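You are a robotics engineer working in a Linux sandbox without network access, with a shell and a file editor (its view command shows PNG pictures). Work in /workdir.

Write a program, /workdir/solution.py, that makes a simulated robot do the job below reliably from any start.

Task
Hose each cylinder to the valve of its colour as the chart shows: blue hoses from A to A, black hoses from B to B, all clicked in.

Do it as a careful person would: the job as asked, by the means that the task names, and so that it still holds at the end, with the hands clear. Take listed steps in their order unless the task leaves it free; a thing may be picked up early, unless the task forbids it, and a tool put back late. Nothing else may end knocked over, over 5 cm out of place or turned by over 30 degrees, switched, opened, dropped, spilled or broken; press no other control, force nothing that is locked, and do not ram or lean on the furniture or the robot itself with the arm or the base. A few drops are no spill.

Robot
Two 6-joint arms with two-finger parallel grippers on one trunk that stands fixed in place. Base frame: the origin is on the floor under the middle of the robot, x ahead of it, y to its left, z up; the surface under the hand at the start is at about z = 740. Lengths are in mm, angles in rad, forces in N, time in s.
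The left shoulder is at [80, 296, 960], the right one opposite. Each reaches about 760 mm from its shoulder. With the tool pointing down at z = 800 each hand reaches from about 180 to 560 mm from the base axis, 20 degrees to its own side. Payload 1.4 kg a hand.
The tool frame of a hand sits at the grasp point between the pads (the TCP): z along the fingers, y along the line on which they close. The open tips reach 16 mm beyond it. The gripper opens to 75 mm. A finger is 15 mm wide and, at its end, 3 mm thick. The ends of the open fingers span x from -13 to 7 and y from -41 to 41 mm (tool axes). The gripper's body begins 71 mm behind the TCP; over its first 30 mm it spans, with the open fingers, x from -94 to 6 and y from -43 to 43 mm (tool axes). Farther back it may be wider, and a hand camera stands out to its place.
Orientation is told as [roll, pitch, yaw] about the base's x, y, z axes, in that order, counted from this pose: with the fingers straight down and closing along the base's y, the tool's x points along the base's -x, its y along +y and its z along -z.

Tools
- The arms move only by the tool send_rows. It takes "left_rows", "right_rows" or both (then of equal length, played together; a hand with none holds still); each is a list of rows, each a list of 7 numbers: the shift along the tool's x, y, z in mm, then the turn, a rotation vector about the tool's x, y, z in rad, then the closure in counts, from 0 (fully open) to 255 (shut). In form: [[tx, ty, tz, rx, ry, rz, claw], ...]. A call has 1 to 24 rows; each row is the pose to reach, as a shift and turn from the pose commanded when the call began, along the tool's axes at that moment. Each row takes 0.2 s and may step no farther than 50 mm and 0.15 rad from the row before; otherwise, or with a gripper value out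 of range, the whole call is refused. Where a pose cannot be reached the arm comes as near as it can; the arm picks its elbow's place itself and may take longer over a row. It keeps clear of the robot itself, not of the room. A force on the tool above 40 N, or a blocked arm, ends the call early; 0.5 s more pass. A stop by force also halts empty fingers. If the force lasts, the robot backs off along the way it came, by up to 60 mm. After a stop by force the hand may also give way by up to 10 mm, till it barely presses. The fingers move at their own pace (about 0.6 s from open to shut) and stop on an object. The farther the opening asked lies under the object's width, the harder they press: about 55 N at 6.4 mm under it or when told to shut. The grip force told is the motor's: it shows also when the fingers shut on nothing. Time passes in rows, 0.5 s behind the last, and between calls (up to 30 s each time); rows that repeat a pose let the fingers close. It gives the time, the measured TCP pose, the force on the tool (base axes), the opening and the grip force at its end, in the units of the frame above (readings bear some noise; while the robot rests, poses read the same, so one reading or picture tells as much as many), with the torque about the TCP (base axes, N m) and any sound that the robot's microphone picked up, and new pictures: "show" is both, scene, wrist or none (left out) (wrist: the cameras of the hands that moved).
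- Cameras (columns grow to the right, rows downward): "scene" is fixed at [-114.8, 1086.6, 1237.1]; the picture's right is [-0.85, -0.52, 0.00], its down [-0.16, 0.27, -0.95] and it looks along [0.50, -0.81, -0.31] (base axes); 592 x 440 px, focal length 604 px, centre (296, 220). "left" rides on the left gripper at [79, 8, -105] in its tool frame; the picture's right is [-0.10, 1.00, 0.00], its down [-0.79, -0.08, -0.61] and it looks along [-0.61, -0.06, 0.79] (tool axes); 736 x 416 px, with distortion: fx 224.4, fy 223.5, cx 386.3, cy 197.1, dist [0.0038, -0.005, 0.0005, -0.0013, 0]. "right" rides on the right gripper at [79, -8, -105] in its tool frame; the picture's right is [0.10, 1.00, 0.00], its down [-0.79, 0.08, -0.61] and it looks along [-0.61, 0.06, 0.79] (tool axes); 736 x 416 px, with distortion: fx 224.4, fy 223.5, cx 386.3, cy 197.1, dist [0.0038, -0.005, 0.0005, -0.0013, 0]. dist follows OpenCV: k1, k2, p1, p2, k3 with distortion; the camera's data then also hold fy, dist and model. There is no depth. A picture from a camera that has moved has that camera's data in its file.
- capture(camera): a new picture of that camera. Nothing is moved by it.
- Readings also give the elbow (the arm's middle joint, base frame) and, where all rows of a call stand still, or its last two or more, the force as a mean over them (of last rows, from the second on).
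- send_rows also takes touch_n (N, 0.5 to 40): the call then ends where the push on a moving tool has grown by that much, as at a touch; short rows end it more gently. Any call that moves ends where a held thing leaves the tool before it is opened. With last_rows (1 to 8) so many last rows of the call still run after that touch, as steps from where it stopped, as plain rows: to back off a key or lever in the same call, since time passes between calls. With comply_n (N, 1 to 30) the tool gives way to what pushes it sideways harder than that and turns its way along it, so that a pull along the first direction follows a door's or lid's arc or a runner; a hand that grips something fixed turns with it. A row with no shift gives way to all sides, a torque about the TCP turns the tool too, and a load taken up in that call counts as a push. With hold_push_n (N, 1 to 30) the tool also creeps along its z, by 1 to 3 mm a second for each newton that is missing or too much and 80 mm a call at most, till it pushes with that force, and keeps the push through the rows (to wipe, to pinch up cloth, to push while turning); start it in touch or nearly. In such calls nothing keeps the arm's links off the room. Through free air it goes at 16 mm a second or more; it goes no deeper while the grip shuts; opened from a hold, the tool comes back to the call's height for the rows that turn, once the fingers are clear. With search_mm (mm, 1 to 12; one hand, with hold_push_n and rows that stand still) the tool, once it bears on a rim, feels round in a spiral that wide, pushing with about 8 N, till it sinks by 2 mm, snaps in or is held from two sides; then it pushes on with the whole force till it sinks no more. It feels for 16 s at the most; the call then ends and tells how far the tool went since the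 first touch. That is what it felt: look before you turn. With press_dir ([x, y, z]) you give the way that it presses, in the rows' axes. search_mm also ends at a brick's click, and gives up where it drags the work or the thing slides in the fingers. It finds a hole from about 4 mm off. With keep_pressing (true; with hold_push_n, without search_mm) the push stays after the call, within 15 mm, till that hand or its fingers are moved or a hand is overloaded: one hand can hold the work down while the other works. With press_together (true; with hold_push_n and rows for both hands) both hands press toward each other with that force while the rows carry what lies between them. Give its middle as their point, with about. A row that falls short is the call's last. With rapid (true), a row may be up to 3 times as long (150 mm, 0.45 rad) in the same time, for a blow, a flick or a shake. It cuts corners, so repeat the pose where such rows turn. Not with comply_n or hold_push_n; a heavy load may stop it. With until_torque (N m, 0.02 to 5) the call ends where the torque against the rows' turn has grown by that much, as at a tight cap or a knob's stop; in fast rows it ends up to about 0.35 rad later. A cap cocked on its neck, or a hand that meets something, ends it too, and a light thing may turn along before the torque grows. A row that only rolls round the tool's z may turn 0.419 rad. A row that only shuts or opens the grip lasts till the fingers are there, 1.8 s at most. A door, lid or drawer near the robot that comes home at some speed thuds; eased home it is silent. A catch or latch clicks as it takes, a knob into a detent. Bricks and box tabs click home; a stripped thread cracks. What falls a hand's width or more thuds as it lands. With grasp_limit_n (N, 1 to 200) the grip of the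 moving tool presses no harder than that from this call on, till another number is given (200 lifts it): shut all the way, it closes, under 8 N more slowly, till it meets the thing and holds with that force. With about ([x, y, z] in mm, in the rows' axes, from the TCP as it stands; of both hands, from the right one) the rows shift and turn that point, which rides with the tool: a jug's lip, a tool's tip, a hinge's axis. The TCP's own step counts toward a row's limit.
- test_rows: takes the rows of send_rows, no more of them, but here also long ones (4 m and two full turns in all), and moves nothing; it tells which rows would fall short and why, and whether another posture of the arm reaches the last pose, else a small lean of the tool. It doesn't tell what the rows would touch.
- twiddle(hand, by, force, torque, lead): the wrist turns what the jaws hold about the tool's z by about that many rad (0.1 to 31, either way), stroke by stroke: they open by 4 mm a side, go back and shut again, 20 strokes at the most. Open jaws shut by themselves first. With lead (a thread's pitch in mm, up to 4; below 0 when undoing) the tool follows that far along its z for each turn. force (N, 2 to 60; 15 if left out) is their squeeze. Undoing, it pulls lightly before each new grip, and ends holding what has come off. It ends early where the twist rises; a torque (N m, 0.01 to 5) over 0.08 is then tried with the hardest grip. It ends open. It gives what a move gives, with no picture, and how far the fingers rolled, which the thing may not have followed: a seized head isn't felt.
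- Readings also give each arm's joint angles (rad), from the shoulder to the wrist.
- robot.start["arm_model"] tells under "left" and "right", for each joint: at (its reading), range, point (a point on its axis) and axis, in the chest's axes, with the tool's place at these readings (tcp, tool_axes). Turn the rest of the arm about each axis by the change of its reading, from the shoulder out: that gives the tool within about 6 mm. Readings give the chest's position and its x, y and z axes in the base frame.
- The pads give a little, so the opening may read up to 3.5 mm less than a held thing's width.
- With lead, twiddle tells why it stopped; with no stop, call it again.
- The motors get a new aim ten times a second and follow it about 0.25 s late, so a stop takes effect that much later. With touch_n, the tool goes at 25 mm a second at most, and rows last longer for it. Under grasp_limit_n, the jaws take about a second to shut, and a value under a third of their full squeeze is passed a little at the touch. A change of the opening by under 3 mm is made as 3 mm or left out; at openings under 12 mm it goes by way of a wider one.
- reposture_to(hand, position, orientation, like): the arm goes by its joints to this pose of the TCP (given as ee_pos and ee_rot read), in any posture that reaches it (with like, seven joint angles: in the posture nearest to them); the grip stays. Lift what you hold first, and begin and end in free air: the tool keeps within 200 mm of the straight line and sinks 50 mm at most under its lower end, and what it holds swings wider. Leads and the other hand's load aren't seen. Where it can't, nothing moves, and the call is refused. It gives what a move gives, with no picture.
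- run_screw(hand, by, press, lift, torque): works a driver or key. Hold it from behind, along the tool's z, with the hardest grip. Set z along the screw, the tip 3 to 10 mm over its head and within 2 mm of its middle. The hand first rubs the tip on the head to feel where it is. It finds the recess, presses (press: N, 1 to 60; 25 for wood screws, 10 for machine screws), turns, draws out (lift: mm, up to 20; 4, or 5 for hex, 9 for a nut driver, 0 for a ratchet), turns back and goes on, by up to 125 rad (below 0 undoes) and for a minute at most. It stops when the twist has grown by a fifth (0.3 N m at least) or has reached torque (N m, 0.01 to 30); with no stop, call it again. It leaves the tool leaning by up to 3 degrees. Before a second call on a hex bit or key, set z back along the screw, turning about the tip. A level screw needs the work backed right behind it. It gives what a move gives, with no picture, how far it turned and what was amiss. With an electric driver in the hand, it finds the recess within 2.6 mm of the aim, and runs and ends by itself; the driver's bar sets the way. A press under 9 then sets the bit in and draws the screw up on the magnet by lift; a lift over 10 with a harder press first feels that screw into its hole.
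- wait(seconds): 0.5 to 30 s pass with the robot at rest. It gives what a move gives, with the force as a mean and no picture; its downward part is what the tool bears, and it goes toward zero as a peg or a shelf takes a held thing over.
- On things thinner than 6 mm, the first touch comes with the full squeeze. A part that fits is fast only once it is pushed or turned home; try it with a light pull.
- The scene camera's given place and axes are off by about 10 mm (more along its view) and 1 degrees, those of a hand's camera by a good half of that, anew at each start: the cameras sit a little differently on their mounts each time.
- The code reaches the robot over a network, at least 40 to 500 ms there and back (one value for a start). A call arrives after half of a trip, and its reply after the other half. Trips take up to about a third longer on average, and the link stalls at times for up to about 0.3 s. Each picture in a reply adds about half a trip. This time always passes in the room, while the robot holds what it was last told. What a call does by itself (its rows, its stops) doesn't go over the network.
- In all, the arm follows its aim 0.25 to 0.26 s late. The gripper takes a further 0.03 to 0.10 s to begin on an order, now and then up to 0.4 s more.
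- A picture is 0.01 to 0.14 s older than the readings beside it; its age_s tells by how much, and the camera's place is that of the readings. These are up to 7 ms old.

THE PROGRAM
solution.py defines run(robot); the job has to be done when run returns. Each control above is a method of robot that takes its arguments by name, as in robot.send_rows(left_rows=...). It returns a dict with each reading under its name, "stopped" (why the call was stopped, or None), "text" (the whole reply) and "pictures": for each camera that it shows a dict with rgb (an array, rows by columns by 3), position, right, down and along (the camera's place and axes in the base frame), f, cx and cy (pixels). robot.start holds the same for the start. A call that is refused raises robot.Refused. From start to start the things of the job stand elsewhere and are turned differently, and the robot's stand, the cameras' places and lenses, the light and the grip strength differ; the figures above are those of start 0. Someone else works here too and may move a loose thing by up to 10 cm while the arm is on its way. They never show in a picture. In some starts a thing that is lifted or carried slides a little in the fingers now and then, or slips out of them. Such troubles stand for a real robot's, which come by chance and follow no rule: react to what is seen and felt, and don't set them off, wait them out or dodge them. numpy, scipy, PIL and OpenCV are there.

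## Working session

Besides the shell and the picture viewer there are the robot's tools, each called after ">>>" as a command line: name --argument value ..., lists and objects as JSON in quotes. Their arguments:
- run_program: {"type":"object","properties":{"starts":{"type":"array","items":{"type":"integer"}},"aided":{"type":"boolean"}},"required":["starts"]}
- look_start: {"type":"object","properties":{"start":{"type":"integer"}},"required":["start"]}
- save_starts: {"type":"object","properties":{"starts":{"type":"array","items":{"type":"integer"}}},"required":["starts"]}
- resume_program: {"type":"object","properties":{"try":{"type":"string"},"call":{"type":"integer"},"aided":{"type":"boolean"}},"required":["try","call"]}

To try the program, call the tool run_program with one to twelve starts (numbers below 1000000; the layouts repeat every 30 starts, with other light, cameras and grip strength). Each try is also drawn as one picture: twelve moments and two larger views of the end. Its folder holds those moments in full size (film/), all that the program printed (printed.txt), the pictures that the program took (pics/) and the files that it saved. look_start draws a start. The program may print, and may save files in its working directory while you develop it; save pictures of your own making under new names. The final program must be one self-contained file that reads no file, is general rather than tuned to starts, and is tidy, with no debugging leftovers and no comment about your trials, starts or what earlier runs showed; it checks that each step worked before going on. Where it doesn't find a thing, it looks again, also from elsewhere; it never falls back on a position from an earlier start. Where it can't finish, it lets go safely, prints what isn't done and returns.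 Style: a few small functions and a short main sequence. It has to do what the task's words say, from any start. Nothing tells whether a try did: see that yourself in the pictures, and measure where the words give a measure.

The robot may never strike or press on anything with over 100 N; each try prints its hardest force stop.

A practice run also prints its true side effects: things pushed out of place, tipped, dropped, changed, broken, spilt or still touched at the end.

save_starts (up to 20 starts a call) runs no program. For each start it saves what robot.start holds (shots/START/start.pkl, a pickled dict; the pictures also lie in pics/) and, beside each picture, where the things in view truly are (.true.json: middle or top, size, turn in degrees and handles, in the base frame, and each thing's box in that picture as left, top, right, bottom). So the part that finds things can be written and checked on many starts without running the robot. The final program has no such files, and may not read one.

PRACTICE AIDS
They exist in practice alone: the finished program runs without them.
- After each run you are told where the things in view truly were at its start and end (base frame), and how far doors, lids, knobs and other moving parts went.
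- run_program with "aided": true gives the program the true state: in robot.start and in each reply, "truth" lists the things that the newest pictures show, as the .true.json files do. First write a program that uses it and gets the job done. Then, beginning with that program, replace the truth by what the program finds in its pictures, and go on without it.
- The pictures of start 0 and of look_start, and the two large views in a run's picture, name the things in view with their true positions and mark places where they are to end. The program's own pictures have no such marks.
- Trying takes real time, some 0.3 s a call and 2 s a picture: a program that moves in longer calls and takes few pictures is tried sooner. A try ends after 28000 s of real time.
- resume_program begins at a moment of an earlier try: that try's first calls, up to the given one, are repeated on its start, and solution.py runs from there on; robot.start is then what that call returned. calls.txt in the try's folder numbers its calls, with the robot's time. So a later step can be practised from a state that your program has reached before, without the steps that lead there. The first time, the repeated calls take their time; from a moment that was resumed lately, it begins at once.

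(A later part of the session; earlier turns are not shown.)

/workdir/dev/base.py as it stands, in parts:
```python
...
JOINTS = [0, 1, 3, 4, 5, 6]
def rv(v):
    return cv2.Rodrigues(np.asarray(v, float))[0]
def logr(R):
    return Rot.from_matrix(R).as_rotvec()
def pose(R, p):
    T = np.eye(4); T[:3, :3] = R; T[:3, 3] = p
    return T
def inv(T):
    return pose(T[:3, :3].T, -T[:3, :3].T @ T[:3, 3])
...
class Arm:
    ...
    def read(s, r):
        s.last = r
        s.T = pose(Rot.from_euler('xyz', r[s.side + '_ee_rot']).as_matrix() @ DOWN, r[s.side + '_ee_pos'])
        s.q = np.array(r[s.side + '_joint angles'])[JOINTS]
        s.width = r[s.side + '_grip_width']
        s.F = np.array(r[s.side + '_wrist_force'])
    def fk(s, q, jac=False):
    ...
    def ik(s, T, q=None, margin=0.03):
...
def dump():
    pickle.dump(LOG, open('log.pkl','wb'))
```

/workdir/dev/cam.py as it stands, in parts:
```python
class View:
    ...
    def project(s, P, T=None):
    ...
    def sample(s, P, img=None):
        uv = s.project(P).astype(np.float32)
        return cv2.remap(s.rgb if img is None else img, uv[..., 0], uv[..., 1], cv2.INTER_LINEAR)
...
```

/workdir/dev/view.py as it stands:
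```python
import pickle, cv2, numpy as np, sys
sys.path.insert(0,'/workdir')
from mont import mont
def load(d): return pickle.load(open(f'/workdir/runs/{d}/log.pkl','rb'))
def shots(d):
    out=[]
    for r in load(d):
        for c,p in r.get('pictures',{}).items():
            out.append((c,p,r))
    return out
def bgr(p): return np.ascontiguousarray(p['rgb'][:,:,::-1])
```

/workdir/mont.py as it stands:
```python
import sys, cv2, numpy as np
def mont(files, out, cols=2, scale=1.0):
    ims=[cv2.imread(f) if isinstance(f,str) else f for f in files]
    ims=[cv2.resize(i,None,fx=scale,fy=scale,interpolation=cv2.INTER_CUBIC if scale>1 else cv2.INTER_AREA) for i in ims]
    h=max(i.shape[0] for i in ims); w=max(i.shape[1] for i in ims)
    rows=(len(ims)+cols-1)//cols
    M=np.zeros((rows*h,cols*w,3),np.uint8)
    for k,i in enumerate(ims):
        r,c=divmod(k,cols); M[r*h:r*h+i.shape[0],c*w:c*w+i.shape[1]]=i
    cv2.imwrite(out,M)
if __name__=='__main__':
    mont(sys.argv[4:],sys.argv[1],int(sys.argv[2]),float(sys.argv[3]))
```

View /workdir/v/a.png

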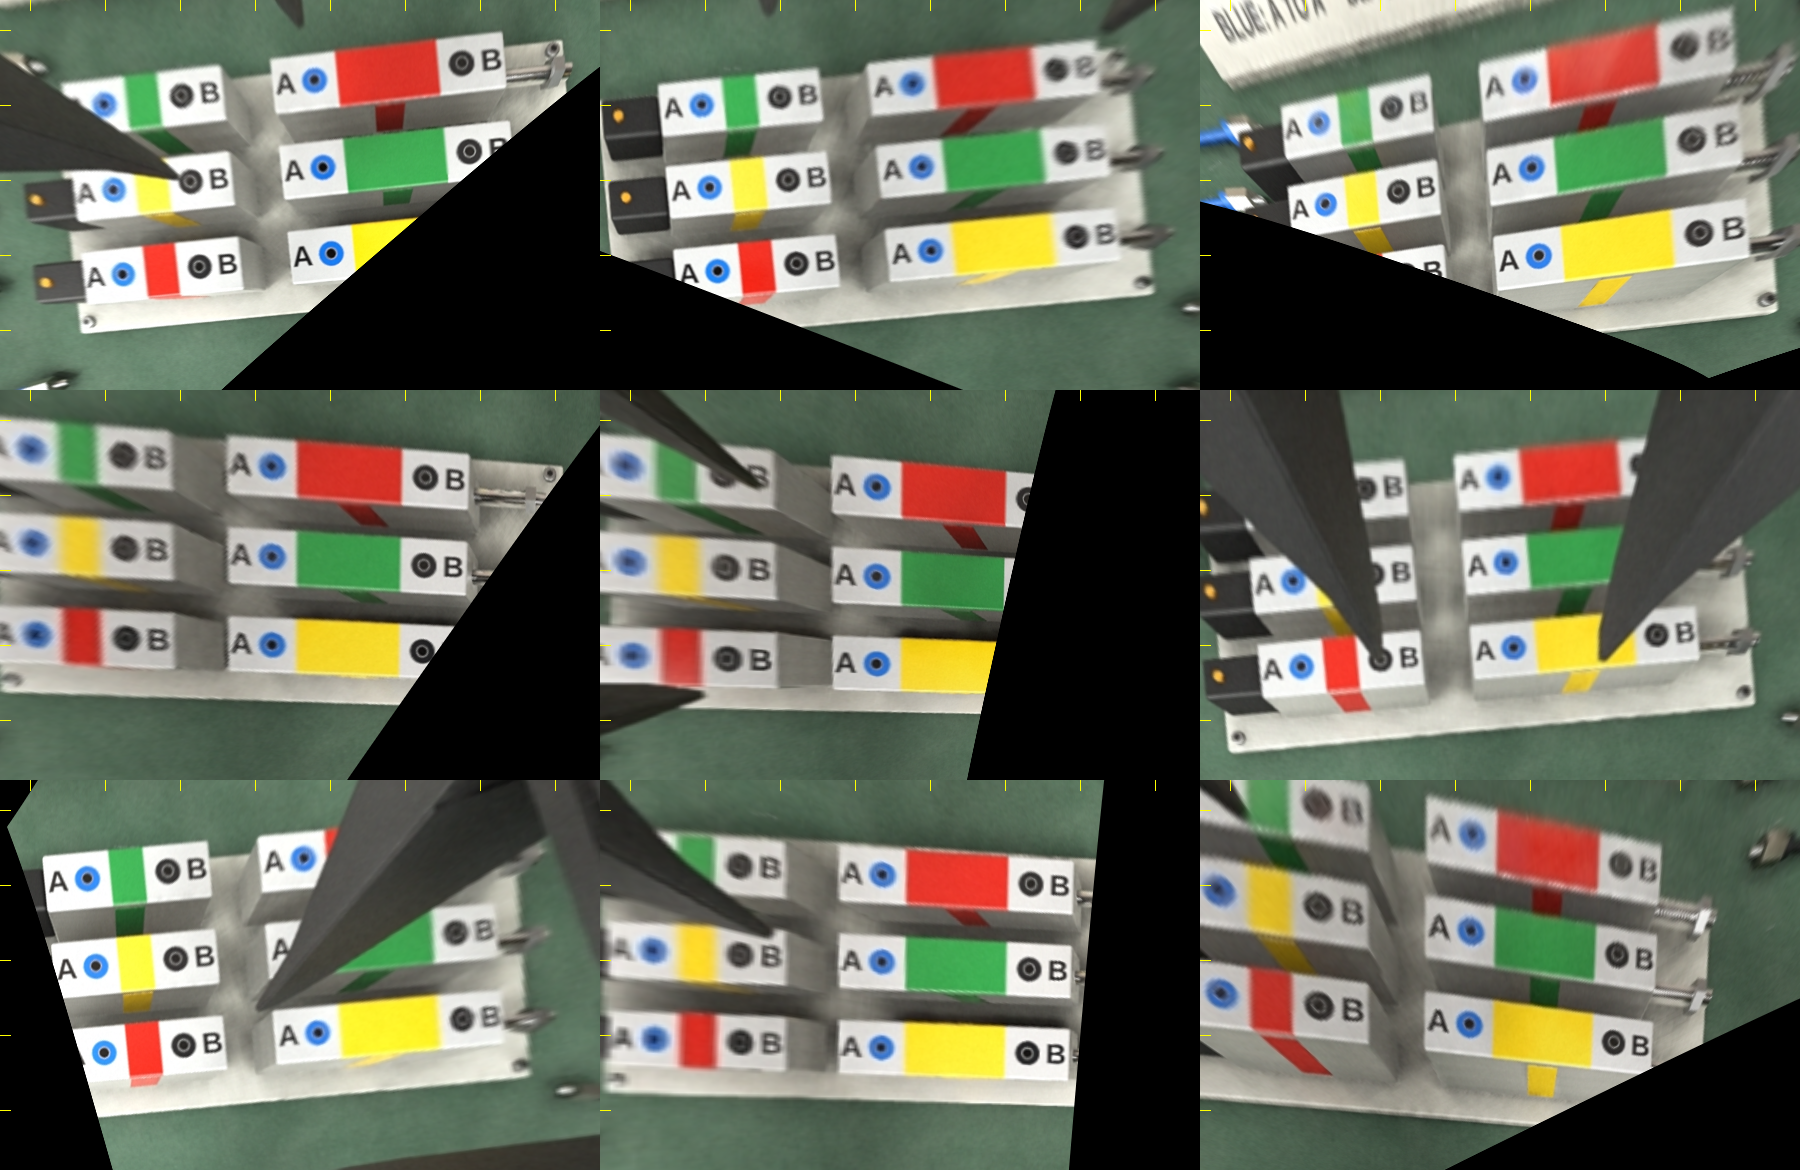

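```bash
cd /workdir/dev; cat > ring0.py <<'E'
def disc_template(res, r=8.5, out=11.5):
    n=int(round(out/res)); g=np.arange(-n,n+1)*res
    d=np.hypot(*np.meshgrid(g,g))
    t=np.clip((d-r)/max(res,1.0)+0.5,0,1).astype(np.float32)
    return t,(d<=out).astype(np.float32)
def ncc(img,t,m):
    k=(t-(t*m).sum()/m.sum())*m; k/=np.linalg.norm(k)
    f=lambda a,b: cv2.filter2D(a,-1,b,borderType=cv2.BORDER_REPLICATE)
    mu=f(img,m/m.sum()); var=f(img*img,m)-mu*mu*m.sum()
    return f(img,k)/np.sqrt(np.maximum(var,0)+m.sum()*12**2)
def ring_cands(V,z):
    X,Y=np.meshgrid(np.arange(250,700,1.),np.arange(-300,380,1.),indexing='ij')
    im=V.sample(np.stack([X,Y,X*0+z],-1)).astype(np.float32)
    s=ncc(im[...,0].copy(),*disc_template(1.0))
    pk=(s==cv2.dilate(s,np.ones((15,15))))&(s>0.55)
    b=cv2.blur(im,(11,11))
    out=[]
    for i,j in zip(*np.nonzero(pk)):
        c=b[i,j]; out.append((X[i,j],Y[i,j],c[2]>1.5*c[0]+10,s[i,j]))
    return np.array(out).reshape(-1,4)
def pnp(V,P,uv,T0,w=0.01):
    def mk(x): return pose(rv(x[:3])@T0[:3,:3],T0[:3,3]+x[3:])
    r=least_squares(lambda x: np.r_[(V.project(P,mk(x))-uv).ravel(),w*x[:3]*200,w*x[3:]],np.zeros(6),loss='soft_l1',f_scale=0.5,x_scale=[.005]*3+[1]*3)
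    return mk(r.x),np.linalg.norm(V.project(P,mk(r.x))-uv,axis=1)
def rough(V,M,z):
    C=ring_cands(V,z); best=(0,None)
    Mz=M[:,0]+1j*M[:,1]; Cz=C[:,0]+1j*C[:,1]; blue=np.tile([1,0,1,0],3)
    for i in range(len(C)):
      for j in range(len(C)):
        if i==j: continue
        for a in range(12):
          if blue[a]!=C[i,2]: continue
          for b in range(a+1,12):
            if blue[b]!=C[j,2]: continue
            k=(Cz[j]-Cz[i])/(Mz[b]-Mz[a])
            if not(0.85<abs(k)<1.2 and abs(np.angle(k))<0.5): continue
            Q=Cz[i]+k*(Mz-Mz[a]); D=np.abs(Q[:,None]-Cz[None])+1e3*(blue[:,None]!=C[None,:,2])
            sc=np.maximum(0,1-(D.min(1)/10)**2).sum()-0.002*abs(Q.mean()-(480+20j))
            if sc>best[0]: best=(sc,D,k,Q)
    if best[0]<3.5: return None
    sc,D,k,Q=best; ok=D.min(1)<10; idx=D.argmin(1)[ok]
    uv=V.project(np.c_[C[idx,:2],np.full(len(idx),z)])
    W=pose(rv([0,0,np.angle(k)]),[Q.mean().real,Q.mean().imag,z]); W[:3,3]-=W[:3,:3]@M.mean(0)
    T,e=pnp(V,M[ok],uv,inv(W)@V.T)
    return T
def fine(V,M,T,res=0.4,rng=4.0):
    t,m=disc_template(res); n=int((11.5+rng)/res); g=np.arange(-n,n+1)*res
    G=np.stack([*np.meshgrid(g,g,indexing='ij'),np.zeros((len(g),len(g)))],-1)
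    V.T=T; out=[]; red=V.rgb[...,0].astype(np.float32); k=int(rng/res)
    for i,p in enumerate(M):
        uv=V.project(G+p)
        if uv.min()<0 or uv[...,0].max()>V.rgb.shape[1]-1 or uv[...,1].max()>V.rgb.shape[0]-1: continue
        im=V.sample(G+p,red)
        hi=np.percentile(im,75); im=np.clip(im,0.45*hi,hi)
        s=ncc(im,t,m)[n-k:n+k+1,n-k:n+k+1]
        a,b=np.unravel_index(s.argmax(),s.shape)
        if s[a,b]<0.8 or min(a,b)==0 or max(a,b)==2*k: continue
        da=(s[a+1,b]-s[a-1,b])/(2*(2*s[a,b]-s[a+1,b]-s[a-1,b])); db=(s[a,b+1]-s[a,b-1])/(2*(2*s[a,b]-s[a,b+1]-s[a,b-1]))
        out.append((i,*V.project(p+[(a-k+da)*res,(b-k+db)*res,0]),s[a,b]))
    return np.array(out).reshape(-1,4)
E
cat > t1.py <<'E'
from view import *
for f in ['base','cam','ring0']: exec(open(f+'.py').read())
M=np.array([[v,u,0.] for v in(-56,0,56) for u in (119,67,-21,-119)])
obs=[]
for d in ['005_start13','005_start17']:
  for n,(c,p,r) in enumerate(shots(d)):
    if c=='scene': continue
    V=View(p); T0=V.T.copy(); T=rough(V,M,778)
    if T is None: print(d,n,'none'); continue
    for it in range(3):
        o=fine(V,M,T)
        if len(o)<4: break
        T,e=pnp(V,M[o[:,0].astype(int)],o[:,1:3],T)
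    if len(o)<6: print(d,n,'few',len(o)); continue
    obs.append(dict(d=d,n=n,c=c,o=o,T=T,T0=T0,K=V.K,dist=V.dist,q=np.array(r[c+'_joint angles'])[JOINTS],r={k:v for k,v in r.items() if k!='pictures'}))
    print(n,len(o),round(e.max(),1),end='; ')
pickle.dump(obs,open('obs.pkl','wb'))
E
python3 t1.py
```

```text
1 11 0.5; 2 10 0.4; 3 8 1.1; 4 8 0.5; 5 11 0.4; 6 7 0.5; 7 11 0.5; 8 10 0.8; 9 12 1.5; 10 8 0.8; 11 10 0.6; 12 6 0.4; 13 10 0.9; 14 10 1.1; 15 11 1.0; 16 12 0.5; 17 11 0.7; 18 11 0.7; 19 11 1.1; 20 11 1.3; 21 11 0.7; 22 10 0.6; 23 6 0.4; 24 11 1.3; 005_start13 25 none
26 11 1.2; 27 10 1.0; 28 8 0.1; 29 12 0.7; 30 12 1.2; 31 11 0.9; 32 11 1.7; 33 11 1.3; 34 11 1.3; 35 8 0.5; 36 8 0.9; 37 9 0.1; 38 6 0.5; 39 11 1.2; 005_start13 40 few 3
41 8 0.7; 42 10 1.9; 005_start13 43 few 5
44 10 0.8; 005_start13 45 none
46 12 1.1; 1 11 0.6; 2 11 0.5; 3 8 1.1; 4 9 0.5; 5 12 0.4; 6 8 0.4; 7 12 0.5; 8 10 1.0; 9 12 1.3; 10 7 0.6; 11 10 0.7; 12 7 0.5; 13 9 1.6; 14 11 1.1; 15 11 1.0; 16 12 0.6; 17 12 0.6; 18 11 0.8; 19 11 1.3; 20 11 1.4; 21 10 0.5; 22 11 0.8; 23 8 0.4; 24 12 0.9; 25 12 1.3; 26 10 1.6; 27 8 1.3; 28 8 0.1; 29 12 0.7; 30 11 1.1; 31 10 1.5; 32 10 1.5; 33 9 1.7; 34 10 1.2; 35 7 0.6; 36 9 1.4; 37 9 0.1; 38 6 0.5; 39 11 1.3; 40 8 1.0; 41 12 0.8; 42 10 1.7; 005_start17 43 few 4
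44 10 0.8; 45 10 1.1; 46 11 1.0; 
```

```bash
cd /workdir/dev; cat > t2.py <<'E'
from view import *
for f in ['base','cam','ring0']: exec(open(f+'.py').read())
from scipy.sparse import lil_matrix
obs=pickle.load(open('obs.pkl','rb'))
def mkM(a): 
    return np.array([[v+(a[5] if k>1 else 0),u,(a[4] if k>1 else 0)] for v in(-56,0,56) for k,u in enumerate((119,a[0],a[1],a[2]))])
def mkV(o):
    V=View.__new__(View); V.K=o['K'].copy(); V.dist=o['dist']; V.T=o['T']; return V
for free in (0,1):
  def res(x):
    M=mkM(x[:6]); out=[]
    for k,o in enumerate(obs):
        y=x[18+6*k:24+6*k]; V=mkV(o)
        g=(o['d']=='005_start17')*2+(o['c']=='right')
        if free:
            V.K[0,0]*=1+x[6+3*g]/224; V.K[1,1]*=1+x[6+3*g]/224; V.K[0,2]+=x[7+3*g]; V.K[1,2]+=x[8+3*g]
        T=pose(rv(y[:3]/200)@o['T'][:3,:3],o['T'][:3,3]+y[3:])
        out.append((V.project(M[o['o'][:,0].astype(int)],T)-o['o'][:,1:3]).ravel())
    return np.concatenate(out)
  x0=np.zeros(18+6*len(obs)); x0[:3]=[67,-21,-119]
  S=lil_matrix((len(res(x0)),len(x0))); S[:,:18]=1; i=0
  for k,o in enumerate(obs):
    S[i:i+2*len(o['o']),18+6*k:24+6*k]=1; i+=2*len(o['o'])
  r=least_squares(res,x0,jac_sparsity=S,loss='soft_l1',f_scale=0.2,x_scale='jac',max_nfev=60,tr_options=dict(atol=1e-10,btol=1e-10))
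  print(r.x[:18],np.sqrt(np.mean(r.fun**2)),np.median(np.abs(r.fun)))
E
time python3 t2.py
```

```text
[  66.87   -21.04  -115.93     0.      -0.038    0.035    0.       0.       0.       0.       0.       0.       0.       0.       0.       0.       0.       0.   ] 0.04520327103920644 0.026091970422712052
[  66.929  -20.968 -115.944    0.      -0.019    0.007   -0.166   -0.52    -0.567   -0.218   -0.493   -0.618   -0.158   -0.445   -0.701   -0.012   -0.467   -0.407] 0.038169304307780094 0.02190913881916856
real	0m4.143s
user	0m4.246s
sys	0m0.070s
```

```bash
cd /workdir/dev; sed -i 's/^PIX=0.0/PIX=0.5/' cam.py; sed -i 's/(119,67,-21,-119)/(119,67,-21,-116)/' t1.py; python3 t1.py >/dev/null; cat > t3.py <<'E'
from view import *
for f in ['base','cam','ring0']: exec(open(f+'.py').read())
obs=pickle.load(open('obs.pkl','rb'))
class Rb: pass
for d in ['005_start13','005_start17']:
  rb=Rb(); rb.start=load(d)[0]
  A={s:Arm(rb,s) for s in ('left','right')}
  O=[o for o in obs if o['d']==d and len(o['o'])>=8]
  for o in O:
    a=A[o['c']]; a.read(o['r']); o['Tt']=a.T.copy(); o['mount']=inv(a.T)@o['T0']
    F=a.fk(o['q']); D=inv(F)@a.T; o['fkerr']=np.r_[D[:3,3],np.degrees(logr(D[:3,:3]))]
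    o['qq']=a.ik(a.T,o['q'],-0.1)[0]
  print('fk err',np.std([o['fkerr'] for o in O],0),np.mean([o['fkerr'] for o in O],0))
  for s in A: print(s,np.mean([o['mount'][:3,3] for o in O if o['c']==s],0),np.std([o['mount'][:3,3] for o in O if o['c']==s],0))
  def torque(a,q):
    T,J,P=a.fk(q,True)
    coms=[(P[1]+P[2])/2,(P[2]+P[3])/2,P[4],(T@[-44,0,-110,1])[:3]]; ms=[1.2,1.0,0.5,1.0]; first=[1,2,3,5]
    tau=np.zeros(6)
    for c,m,f in zip(coms,ms,first):
        for i in range(f+1): tau[i]+=J[3:,i]@np.cross(c-P[i],[0,0,-9.81*m])/1000
    return tau
  for o in O: o['tau']=torque(A[o['c']],o['q'])
  for mode in range(5):
    def res(x,full=False):
        W=pose(rv([0,0,x[3]]),x[:3]); out=[]
        for o in O:
            y=x[5:35] if o['c']=='left' else x[35:65]
            a=A[o['c']]
            dq=y[:6].copy()
            if mode>=1: dq=dq+y[12:18]*o['tau']
            if mode>=2: dq=dq+y[18:24]*np.tanh(o['tau']/0.05)
            if mode>=3: dq=dq+y[24:30]*(o['q']-[0.5*0,0.5,1.5,0.8,1.57,0])
            T=a.fk(o['q']+np.radians(dq))@inv(a.fk(o['q']))@o['T0']@pose(rv(np.radians(y[6:9])),y[9:12])
            Tm=o['T'].copy(); Tm[:3,3]*=1+x[4]/100*(mode>=4); Tm=W@Tm
            out.append(np.r_[Tm[:3,3]-T[:3,3],3*np.degrees(logr(Tm[:3,:3]@T[:3,:3].T))])
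        out=np.array(out)
        if full: return out
        return np.r_[out.ravel(),0.05*x[4:]]
    x0=np.zeros(65); x0[:3]=[480,20,778]
    r=least_squares(res,x0,loss='soft_l1',max_nfev=12)
    e=res(r.x,True); print(d,'mode',mode,'rms',np.sqrt((e**2).mean(0))/[1,1,1,3,3,3],'plate',r.x[:5])
    if mode in(0,4):
      for y in (r.x[5:35],r.x[35:]): print(np.round(y.reshape(5,6)[:2 if mode==0 else 5],2))
E
time python3 t3.py
```

```text
fk err [0.336 0.268 0.277 0.052 0.053 0.054] [ 0.014  0.199  0.156 -0.028  0.007 -0.022]
left [  79.078    7.833 -105.018] [0.167 0.188 0.147]
right [  79.346   -8.078 -104.332] [0.371 0.257 0.16 ]
005_start13 mode 0 rms [4.297 2.565 1.666 0.221 0.28  0.184] plate [483.877  19.991 778.408  -0.025   0.   ]
[[ 1.63 -1.34  2.65 -0.39 -0.38 -4.04]
 [-0.3  -1.06  0.92  1.19 -1.22 -0.73]]
[[-0.75 -1.65  2.41  3.26  0.52 -2.5 ]
 [ 0.28 -1.04  0.28 -1.46 -1.28 -3.37]]
005_start13 mode 1 rms [9.439 5.553 4.787 0.765 1.121 1.92 ] plate [480.228  20.12  777.886  -0.013   0.   ]
005_start13 mode 2 rms [9.203 5.897 4.327 0.761 1.143 2.083] plate [480.217  20.105 777.899  -0.013   0.   ]
005_start13 mode 3 rms [12.587  5.738  5.123  0.64   1.437  1.966] plate [480.198  20.097 777.909  -0.01   -0.   ]
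005_start13 mode 4 rms [11.707  5.002  4.416  0.647  1.361  1.936] plate [480.193  20.088 777.926  -0.009  -0.692]
[[ 1.11 -0.04  0.12 -0.12  0.19 -0.93]
 [-0.38 -0.36  0.72  0.06 -0.08 -0.05]
 [ 0.   -0.13  0.56 -0.05 -0.    0.  ]
 [-0.   -0.04  0.12 -0.12 -0.02  0.  ]
 [ 0.73  0.07 -0.1  -0.08  0.   -0.48]]
[[ 0.14 -0.2   0.23  0.64  0.19 -0.57]
 [ 0.25  0.3  -0.3  -0.07  0.07 -0.12]
 [ 0.   -0.41  1.24  0.45  0.01  0.  ]
 [-0.   -0.2   0.23  0.64  0.12  0.  ]
 [ 0.15  0.24 -0.41  0.06 -0.03 -0.17]]
fk err [0.37  0.271 0.256 0.048 0.062 0.056] [-0.081  0.164 -0.064  0.008 -0.006 -0.014]
left [  79.258    7.705 -105.147] [0.196 0.174 0.175]
right [  79.128   -7.548 -104.204] [0.215 0.32  0.197]
005_start17 mode 0 rms [10.967  3.884  3.691  0.721  0.82   1.015] plate [480.479  20.061 777.723  -0.031  -0.   ]
[[-0.45 -0.43  1.31  2.05  0.19  0.17]
 [ 0.57  0.6  -0.03  0.1   0.01 -0.36]]
[[-0.68 -0.11  1.33  1.31 -0.84  0.43]
 [-0.05 -0.13  0.54 -0.03 -0.04 -0.26]]
005_start17 mode 1 rms [6.5   5.453 5.405 1.118 1.204 0.664] plate [480.045  20.013 777.976  -0.013  -0.   ]
005_start17 mode 2 rms [6.259 5.465 5.292 1.103 1.127 0.65 ] plate [480.044  20.013 777.976  -0.013  -0.   ]
005_start17 mode 3 rms [6.289 5.385 5.282 1.101 1.126 0.629] plate [480.044  20.012 777.976  -0.014   0.   ]
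005_start17 mode 4 rms [6.188 5.358 5.138 1.107 1.124 0.642] plate [480.043  20.012 777.977  -0.013  -0.144]
[[-0.01 -0.02  0.11  0.17  0.01  0.03]
 [ 0.05  0.06 -0.    0.    0.   -0.03]
 [ 0.   -0.17  0.6   0.11  0.   -0.  ]
 [ 0.   -0.02  0.11  0.17  0.01 -0.  ]
 [-0.    0.01 -0.02  0.02 -0.   -0.01]]
[[-0.08 -0.02  0.1   0.1  -0.09  0.06]
 [-0.01 -0.02  0.07 -0.   -0.   -0.02]
 [ 0.   -0.16  0.58  0.08 -0.    0.  ]
 [-0.   -0.02  0.1   0.1  -0.03  0.  ]
 [-0.01  0.    0.01 -0.01  0.   -0.02]]
real	0m43.810s
user	0m48.910s
sys	0m0.092s
```

```bash
cd /workdir/dev; cat >> base.py <<'E'
def gauss_newton(res, x, iters=6, soft=None, eps=1e-3):
    x = np.array(x, float)
    for _ in range(iters):
        r = res(x)
        J = np.stack([(res(x + eps * e) - r) / eps for e in np.eye(len(x))], 1)
        w = np.ones(len(r))
        for _k in range(1 if soft is None else 4):
            d = np.linalg.lstsq(J * w[:, None], -r * w, rcond=None)[0]
            if soft is not None: w = (1 + ((r + J @ d) / soft) ** 2) ** -0.5
        x += d
        if np.abs(d).max() < 1e-3: break
    return x
E
python3 - <<'E'
s=open('t3.py').read()
s=s.replace("r=least_squares(res,x0,loss='soft_l1',max_nfev=12)","r=Rb(); r.x=gauss_newton(res,x0,4,2.0,1e-4)")
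s=s.replace("e=res(r.x,True);","e=res(r.x,True); bad=np.abs(e).max(1)>15; e=e[~bad]; print(bad.sum(),end=' ');")
open('t3.py','w').write(s)
E
time python3 t3.py
```

```text
fk err [0.336 0.268 0.277 0.052 0.053 0.054] [ 0.014  0.199  0.156 -0.028  0.007 -0.022]
left [  79.078    7.833 -105.018] [0.167 0.188 0.147]
right [  79.346   -8.078 -104.332] [0.371 0.257 0.16 ]
0 005_start13 mode 0 rms [0.659 0.768 0.792 0.191 0.236 0.149] plate [492.566  18.205 775.867  -0.024   0.   ]
[[ 1.15  0.27  0.14  0.44 -0.5  -3.01]
 [-0.26 -1.94  2.01  3.28 -2.87  1.29]]
[[-0.82  0.24  0.31  3.41  0.53 -3.89]
 [ 0.34 -1.61  1.24 -3.66 -2.46 -8.36]]
0 005_start13 mode 1 rms [0.589 0.731 0.67  0.241 0.135 0.15 ] plate [492.002  18.065 778.916  -0.024   0.   ]
0 005_start13 mode 2 rms [0.585 0.734 0.662 0.232 0.132 0.15 ] plate [492.048  18.127 778.915  -0.023  -0.   ]
0 005_start13 mode 3 rms [0.546 0.72  0.644 0.238 0.127 0.149] plate [492.058  18.286 778.192  -0.023  -0.   ]
0 005_start13 mode 4 rms [0.536 0.71  0.664 0.217 0.138 0.148] plate [493.251  18.449 776.503  -0.023   0.277]
[[ 1.03  0.51  0.08 -0.67 -0.54 -2.49]
 [-0.29 -2.17  2.43  4.68 -3.49  1.52]
 [-0.   -0.09 -0.08  0.83 -4.2   0.23]
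 [ 0.    0.51  0.08  0.96  0.14  4.64]
 [ 0.14  1.1   0.33  0.33 -1.81 -0.  ]]
[[-0.88 -0.37  1.34  1.    0.49 -3.98]
 [ 0.11 -1.58  1.22 -4.01 -2.57 -8.27]
 [-0.    0.12 -0.51  1.75  2.25  0.12]
 [ 0.   -0.37  1.34  1.57  0.16  2.48]
 [ 0.06 -0.35  0.26  0.9   1.12  0.04]]
fk err [0.37  0.271 0.256 0.048 0.062 0.056] [-0.081  0.164 -0.064  0.008 -0.006 -0.014]
left [  79.258    7.705 -105.147] [0.196 0.174 0.175]
right [  79.128   -7.548 -104.204] [0.215 0.32  0.197]
0 005_start17 mode 0 rms [0.919 0.809 0.907 0.137 0.263 0.162] plate [491.026  29.148 776.713   0.008  -0.   ]
[[-0.9   0.16  0.88  2.42 -0.18  1.58]
 [ 0.08  0.03  0.64  0.44  1.76 -6.22]]
[[-0.46 -0.22  0.88  1.59 -2.04 -4.38]
 [-0.63 -1.89  2.54  3.18  0.14  3.53]]
0 005_start17 mode 1 rms [0.875 0.867 0.855 0.178 0.179 0.164] plate [490.421  28.798 778.762   0.008   0.   ]
0 005_start17 mode 2 rms [0.857 0.881 0.854 0.173 0.175 0.159] plate [490.462  28.933 778.915   0.008  -0.   ]
0 005_start17 mode 3 rms [0.646 0.801 0.845 0.15  0.205 0.162] plate [490.503  28.741 777.26    0.007  -0.   ]
0 005_start17 mode 4 rms [0.565 0.724 0.755 0.208 0.139 0.185] plate [486.79   29.104 783.253   0.008  -1.086]
[[-0.43 -1.51  1.91 -2.33 -0.18  1.89]
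 [ 0.01  0.14  0.64  0.43  2.68 -5.51]
 [ 0.    0.25 -0.47  0.67 -3.68  0.29]
 [ 0.   -1.51  1.91  4.77  0.08  6.02]
 [-0.32 -1.5  -0.71 -0.38 -1.69 -0.07]]
[[ -0.02  -0.13   0.51   0.66  -2.07  -3.3 ]
 [ -0.89  -1.51   1.85   1.87   1.59   4.36]
 [ -0.    -0.07   0.01   0.55   3.55  -0.7 ]
 [  0.    -0.13   0.51   1.1    0.16 -16.17]
 [ -0.23   0.26  -0.79  -0.37   1.63   0.02]]
real	0m29.181s
user	0m33.184s
sys	0m0.110s
```

```bash
cd /workdir/dev; cat > a_geom.py <<'E'
import cv2
import numpy as np
from scipy.spatial.transform import Rotation

UP = np.array([0.0, 0.0, 1.0])
DOWN = np.diag([-1.0, 1.0, -1.0, 1.0])


# ---------------------------------------------------------------- geometry

def unit(v):
    v = np.asarray(v, float)
    return v / np.maximum(np.linalg.norm(v, axis=-1, keepdims=True), 1e-9)


def norm(v):
    return np.linalg.norm(v, axis=-1)


def wrap(angle):
    return (angle + np.pi) % (2 * np.pi) - np.pi


def pose(R=np.eye(3), p=(0, 0, 0)):
    """Homogeneous transform(s) from rotation matrices and positions."""
    R, p = np.asarray(R, float), np.asarray(p, float)
    T = np.zeros(np.broadcast_shapes(R.shape[:-2], p.shape[:-1]) + (4, 4))
    T[..., :3, :3], T[..., :3, 3], T[..., 3, 3] = R, p, 1
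    return T


def shift(*p):
    return pose(p=p if len(p) == 3 else p[0])


def turn(axis, angle):
    """Rotation(s) about the x, y or z axis (0, 1, 2)."""
    angle = np.asarray(angle, float)
    T = pose(p=np.zeros(angle.shape + (3,)))
    i, j = (axis + 1) % 3, (axis + 2) % 3
    T[..., i, i] = T[..., j, j] = np.cos(angle)
    T[..., j, i], T[..., i, j] = np.sin(angle), -np.sin(angle)
    return T


def twist(v):
    """Transform from a shift v[:3] and a rotation vector v[3:]."""
    return pose(cv2.Rodrigues(np.array(v[3:6], float))[0], v[:3])


def untwist(T):
    return np.r_[T[:3, 3], Rotation.from_matrix(T[:3, :3]).as_rotvec()]


def inv(T):
    return np.linalg.inv(T)


def apply(T, points):
    return np.asarray(points, float) @ np.swapaxes(T[..., :3, :3], -1, -2) + (
        T[..., None, :3, 3] if T.ndim > 2 else T[:3, 3])


def aim(p, yaw=0.0, lean=0.0):
    """Tool at p, its camera behind it as seen along yaw, the fingers leaning forward by lean."""
    return shift(p) @ turn(2, yaw) @ turn(1, -np.asarray(lean)) @ DOWN


def between(A, B, step=40.0, angle=0.12):
    """Poses on the straight way from A (left out) to B."""
    d = untwist(inv(A) @ B)
    n = int(max(norm(d[:3]) / step, norm(d[3:]) / angle)) + 1
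    return [A @ twist(d * k / n) for k in range(1, n + 1)]


def fit(residual, x, rounds=6, soft=2.0, eps=1e-4):
    """Robust Gauss-Newton; the residuals are in standard deviations."""
    x = np.array(x, float)
    for _ in range(rounds):
        r = residual(x)
        J = np.stack([(residual(x + eps * e) - r) / eps for e in np.eye(len(x))], 1)
        w = np.ones(len(r))
        for _ in range(4):
            d = np.linalg.lstsq(J * w[:, None], -r * w, rcond=None)[0]
            w = (1 + ((r + J @ d) / soft) ** 2) ** -0.5
        x += d
        if np.abs(J @ d).max() < 0.02:
            break
    return x


class View:
    """A picture and the pose T of its camera."""

    def __init__(self, picture, T):
        self.rgb, self.T = picture["rgb"].astype(np.float32), T
        self.K = np.array([[picture["f"], 0, picture["cx"] - 0.5],
                           [0, picture.get("fy", picture["f"]), picture["cy"] - 0.5], [0, 0, 1]])
        self.dist = np.array(picture.get("dist", np.zeros(5)), float)
        self.size = np.array(self.rgb.shape[1::-1])

    def pixel(self, c):
        """Pixels of points given in the camera's axes."""
        x, y = np.moveaxis(c[..., :2] / np.maximum(c[..., 2:], 1e-3), -1, 0)
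        r2 = np.minimum(x * x + y * y, 5.0)
        k1, k2, p1, p2, k3 = self.dist
        g = 1 + r2 * (k1 + r2 * (k2 + r2 * k3))
        u = x * g + 2 * p1 * x * y + p2 * (r2 + 2 * x * x)
        v = y * g + 2 * p2 * x * y + p1 * (r2 + 2 * y * y)
        return np.stack([u, v], -1) * np.diag(self.K)[:2] + self.K[:2, 2]

    def project(self, points, T=None):
        return self.pixel(apply(inv(self.T if T is None else T), points))

    def inside(self, px, rim=0):
        return ((px >= rim) & (px <= self.size - 1 - rim)).all(-1)

    def rays(self, px):
        n = cv2.undistortPoints(np.array(px, float).reshape(-1, 1, 2), self.K, self.dist)[:, 0]
        return unit(np.c_[n, np.ones(len(n))] @ self.T[:3, :3].T)

    def hit(self, px, z):
        d = self.rays(px)
        return self.T[:3, 3] + d * (z - self.T[2, 3]) / d[:, 2:]

    def sample(self, points, image=None):
        return sample(self.rgb if image is None else image, self.project(points))


def sample(image, px):
    """Bilinear values of an image at an array of pixels; zero outside it."""
    flat = np.clip(px, -9, 9999).reshape(-1, 2).astype(np.float32)
    grid = np.resize(flat, (-(-len(flat) // 1024), 1024, 2))
    out = cv2.remap(image, grid, None, cv2.INTER_LINEAR).reshape((-1,) + image.shape[2:])
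    return out[:len(flat)].reshape(px.shape[:-1] + image.shape[2:])
E
cat > t4.py <<'E'
import pickle
exec(open('a_geom.py').read())
np.set_printoptions(precision=3, suppress=True, linewidth=200)
rows=[]
for s in range(30):
    st=pickle.load(open(f'/workdir/shots/{s}/start.pkl','rb'))
    for side in('left','right'):
        m=st['arm_model'][side]; P=np.array(m['point']); A=unit(np.array(m['axis'])); R=np.array(m['tool_axes'])
        W=P[5]+A[5]*((P[4]-P[5])@A[5])
        pic=st['pictures'][side]
        Tt=pose(Rotation.from_euler('xyz',st[side+'_ee_rot']).as_matrix(),st[side+'_ee_pos'])@DOWN
        Tc=pose(np.array([pic['right'],pic['down'],pic['along']]).T,pic['position'])
        rows.append(np.r_[P[0],norm((P[1]-P[0])[:2]),P[1][2],norm(P[3]-P[1]),norm(P[4]-P[3]),norm(W-P[4]),R@(W-m['tcp']),R@(P[6]-m['tcp']),untwist(inv(Tt)@Tc),pic['f'],pic['cx'],pic['cy'],st['chest position']])
rows=np.array(rows)
for k in(0,1): print(rows[k::2].mean(0)); print(rows[k::2].std(0))
E
python3 t4.py
```

```text
[  60.     300.     -40.9     19.996    0.     264.004  252.231   74.002  -43.998   -0.006 -166.296  -43.99     0.011 -130.994   79.189    7.735 -105.145   -0.497   -0.547    1.602  224.4    386.3
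  197.1     -0.04    -0.017  960.063]
[0.    0.    0.    0.035 0.    0.033 0.047 0.044 0.059 0.044 0.04  0.042 0.036 0.037 0.257 0.234 0.16  0.001 0.001 0.001 0.    0.    0.    0.08  0.09  0.091]
[  60.    -300.     -40.9     20.004    0.     263.996  252.25    74.     -43.994    0.003 -166.294  -43.999    0.007 -130.997   79.254   -7.745 -104.166   -0.533   -0.484    1.415  224.4    386.3
  197.1     -0.04    -0.017  960.063]
[0.    0.    0.    0.028 0.    0.031 0.043 0.048 0.046 0.047 0.049 0.045 0.046 0.045 0.46  0.523 0.206 0.001 0.001 0.001 0.    0.    0.    0.08  0.09  0.091]
```

```bash
cd /workdir/dev; cat > b_kin.py <<'E'


# ---------------------------------------------------------------- kinematics

SHOULDER_OUT, UPPER_ARM, FOREARM, WRIST = 20.0, 264.0, 252.24, 74.0
FLANGE = shift(-44.0, 0, -166.3) @ DOWN
LIMITS = np.array([[-2.5, 2.5], [-1.53, 2.05], [-1.5, 1.24], [-2.86, 0.2], [-1.53, 1.53], [-2.05, 2.05]])


def frames(base, q):
    """Frames at the shoulder, the elbow, the two wrist joints and the tool."""
    q = np.moveaxis(np.asarray(q, float), -1, 0)
    shoulder = shift(base) @ turn(2, q[0]) @ shift(SHOULDER_OUT, 0, 0) @ turn(1, q[1])
    elbow = shoulder @ shift(0, 0, UPPER_ARM) @ turn(1, q[2])
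    wrist = elbow @ shift(FOREARM, 0, 0) @ turn(1, q[3])
    hand = wrist @ shift(0, 0, -WRIST) @ turn(0, q[4]) @ turn(2, q[5])
    return shoulder, elbow, wrist, hand, hand @ FLANGE


def joints(base, T):
    """Joint angles for tool pose(s); out of reach, the elbow comes out straight."""
    hand = shift(-base) @ T @ inv(FLANGE)
    heading = np.arctan2(hand[..., 1, 3], hand[..., 0, 3])
    M = turn(2, -heading) @ hand
    pitch = np.arctan2(M[..., 0, 2], M[..., 2, 2])
    r = M[..., 0, 3] - SHOULDER_OUT + WRIST * np.sin(pitch)
    z = M[..., 2, 3] + WRIST * np.cos(pitch)
    bend = np.arccos(np.clip((r * r + z * z - UPPER_ARM ** 2 - FOREARM ** 2) / (2 * UPPER_ARM * FOREARM), -1, 1))
    lift = np.arctan2(r, z) - np.arctan2(FOREARM * np.sin(bend), UPPER_ARM + FOREARM * np.cos(bend))
    elbow = bend - np.pi / 2
    return np.stack([heading, lift, elbow, pitch - lift - elbow, -np.arcsin(np.clip(M[..., 1, 2], -1, 1)),
                     np.arctan2(M[..., 1, 0], M[..., 1, 1])], -1)


def slack(q):
    """How far the joint nearest to a limit is from it."""
    return np.minimum(q - LIMITS[:, 0], LIMITS[:, 1] - q).min(-1)
E
cat > t5.py <<'E'
import pickle
from view import *
exec(open('a_geom.py').read()); exec(open('b_kin.py').read())
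np.set_printoptions(precision=3, suppress=True, linewidth=200)
obs=pickle.load(open('obs.pkl','rb'))
for o in obs:
    side=o['c']; r=o['r']; o['base']=np.array([60,300 if side=='left' else -300,960.])
    Tt=pose(Rotation.from_euler('xyz',r[side+'_ee_rot']).as_matrix(),r[side+'_ee_pos'])@DOWN
    o['th']=joints(o['base'],Tt); o['mount']=inv(Tt)@o['T0']
    assert np.abs(frames(o['base'],o['th'])[-1]-Tt).max()<1e-6
for side,sg in(('left',[-1,1,1,1,1,1]),('right',[1,1,1,1,-1,-1])):
    D=np.array([o['th']-o['q']*sg for o in obs if o['c']==side]); print(D.mean(0),D.std(0))
# sag features
def feats(th):
    ph=th[:,1]+th[:,2]+th[:,3]; t4=-np.sin(ph)*(0.55+0.45*np.cos(th[:,4])); t5=-np.cos(ph)*np.sin(th[:,4])
    return t4,t5,np.cos(th[:,1]+th[:,2]),np.sin(th[:,1])
groups=[]
for d in ['005_start13','005_start17']:
  for side in('left','right'):
    O=[o for o in obs if o['d']==d and len(o['o'])>=8 and o['c']==side]
    groups.append((np.array([o['th'] for o in O]),np.array([o['T'] for o in O]),O[0]['base'],twist(np.mean([untwist(o['mount']) for o in O],0))))
for mode in range(4):
  def res(x,full=False):
    out=[]
    for g,(th,Tm,base,mount) in enumerate(groups):
        w=x[4*(g//2):][:4]; y=x[8+12*g:][:12]; k=x[56:]
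        t4,t5,c3,s2=feats(th); dq=np.tile(y[:6],(len(th),1))
        if mode>=1: dq[:,3]+=k[0]*t4; dq[:,4]+=k[1]*t5
        if mode>=2: dq[:,1]+=k[2]*(s2*1.5+c3+0.3*t4); dq[:,2]+=k[3]*(c3+0.3*t4)
        if mode>=3: dq[:,3]+=k[4]*np.tanh(t4/0.03); dq[:,4]+=k[5]*np.tanh(t5/0.03)
        T=frames(base,th+np.radians(dq))[-1]@twist(np.r_[y[6:9],np.radians(y[9:])])@mount
        Tw=shift(w[:3])@turn(2,w[3]/100)@Tm
        out.append(np.c_[Tw[:,:3,3]-T[:,:3,3],4*np.degrees(Rotation.from_matrix(Tw[:,:3,:3]@T[:,:3,:3].transpose(0,2,1)).as_rotvec())])
    out=np.concatenate(out)
    return out if full else np.r_[out.ravel(),0.1*x[8:]]
  x0=np.zeros(62); x0[:8]=[490,20,778,0]*2
  x=fit(res,x0); e=res(x,True); print(mode,np.sqrt((e**2).mean(0))/[1,1,1,4,4,4],x[:8],x[56:])
print(x[8:56].reshape(4,12))
E
python3 t5.py
```

```text
[-0.    -0.    -1.811 -1.33  -1.571  0.   ] [0.001 0.001 0.002 0.002 0.001 0.001]
[-0.     0.    -1.811 -1.33   1.571 -0.   ] [0.001 0.001 0.001 0.001 0.001 0.001]
0 [0.754 0.779 0.88  0.172 0.265 0.158] [492.678  18.252 775.785  -2.459 490.757  29.141 776.747   0.794] [0. 0. 0. 0. 0. 0.]
1 [0.733 0.76  0.886 0.189 0.219 0.158] [492.786  18.169 776.477  -2.45  490.942  29.304 777.263   0.813] [0.502 0.088 0.    0.    0.    0.   ]
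2 [0.73  0.821 0.81  0.221 0.164 0.158] [492.196  18.094 778.155  -2.424 489.917  29.001 779.661   0.808] [ 0.86   0.101  0.312 -0.495  0.    -0.   ]
3 [0.708 0.824 0.806 0.218 0.138 0.158] [492.233  18.067 778.071  -2.404 489.951  28.859 779.401   0.813] [ 0.704 -0.186  0.306 -0.645  0.231  0.107]
[[-1.196 -0.517  0.505  0.453 -0.439 -2.641  1.403 -0.544  2.817  0.314 -0.18   3.085]
 [-0.864 -0.51   0.791  3.275 -0.497  3.692  6.982 -8.04  -4.836  0.552  0.285  1.724]
 [ 0.751 -0.748  1.399  2.505 -0.143  0.57   2.252  0.168 -5.687 -0.449  0.016 -0.7  ]
 [-0.387 -1.014  1.321  1.601  2.148  1.727 -3.309 -2.99   1.445 -0.052 -0.673  0.531]]
```

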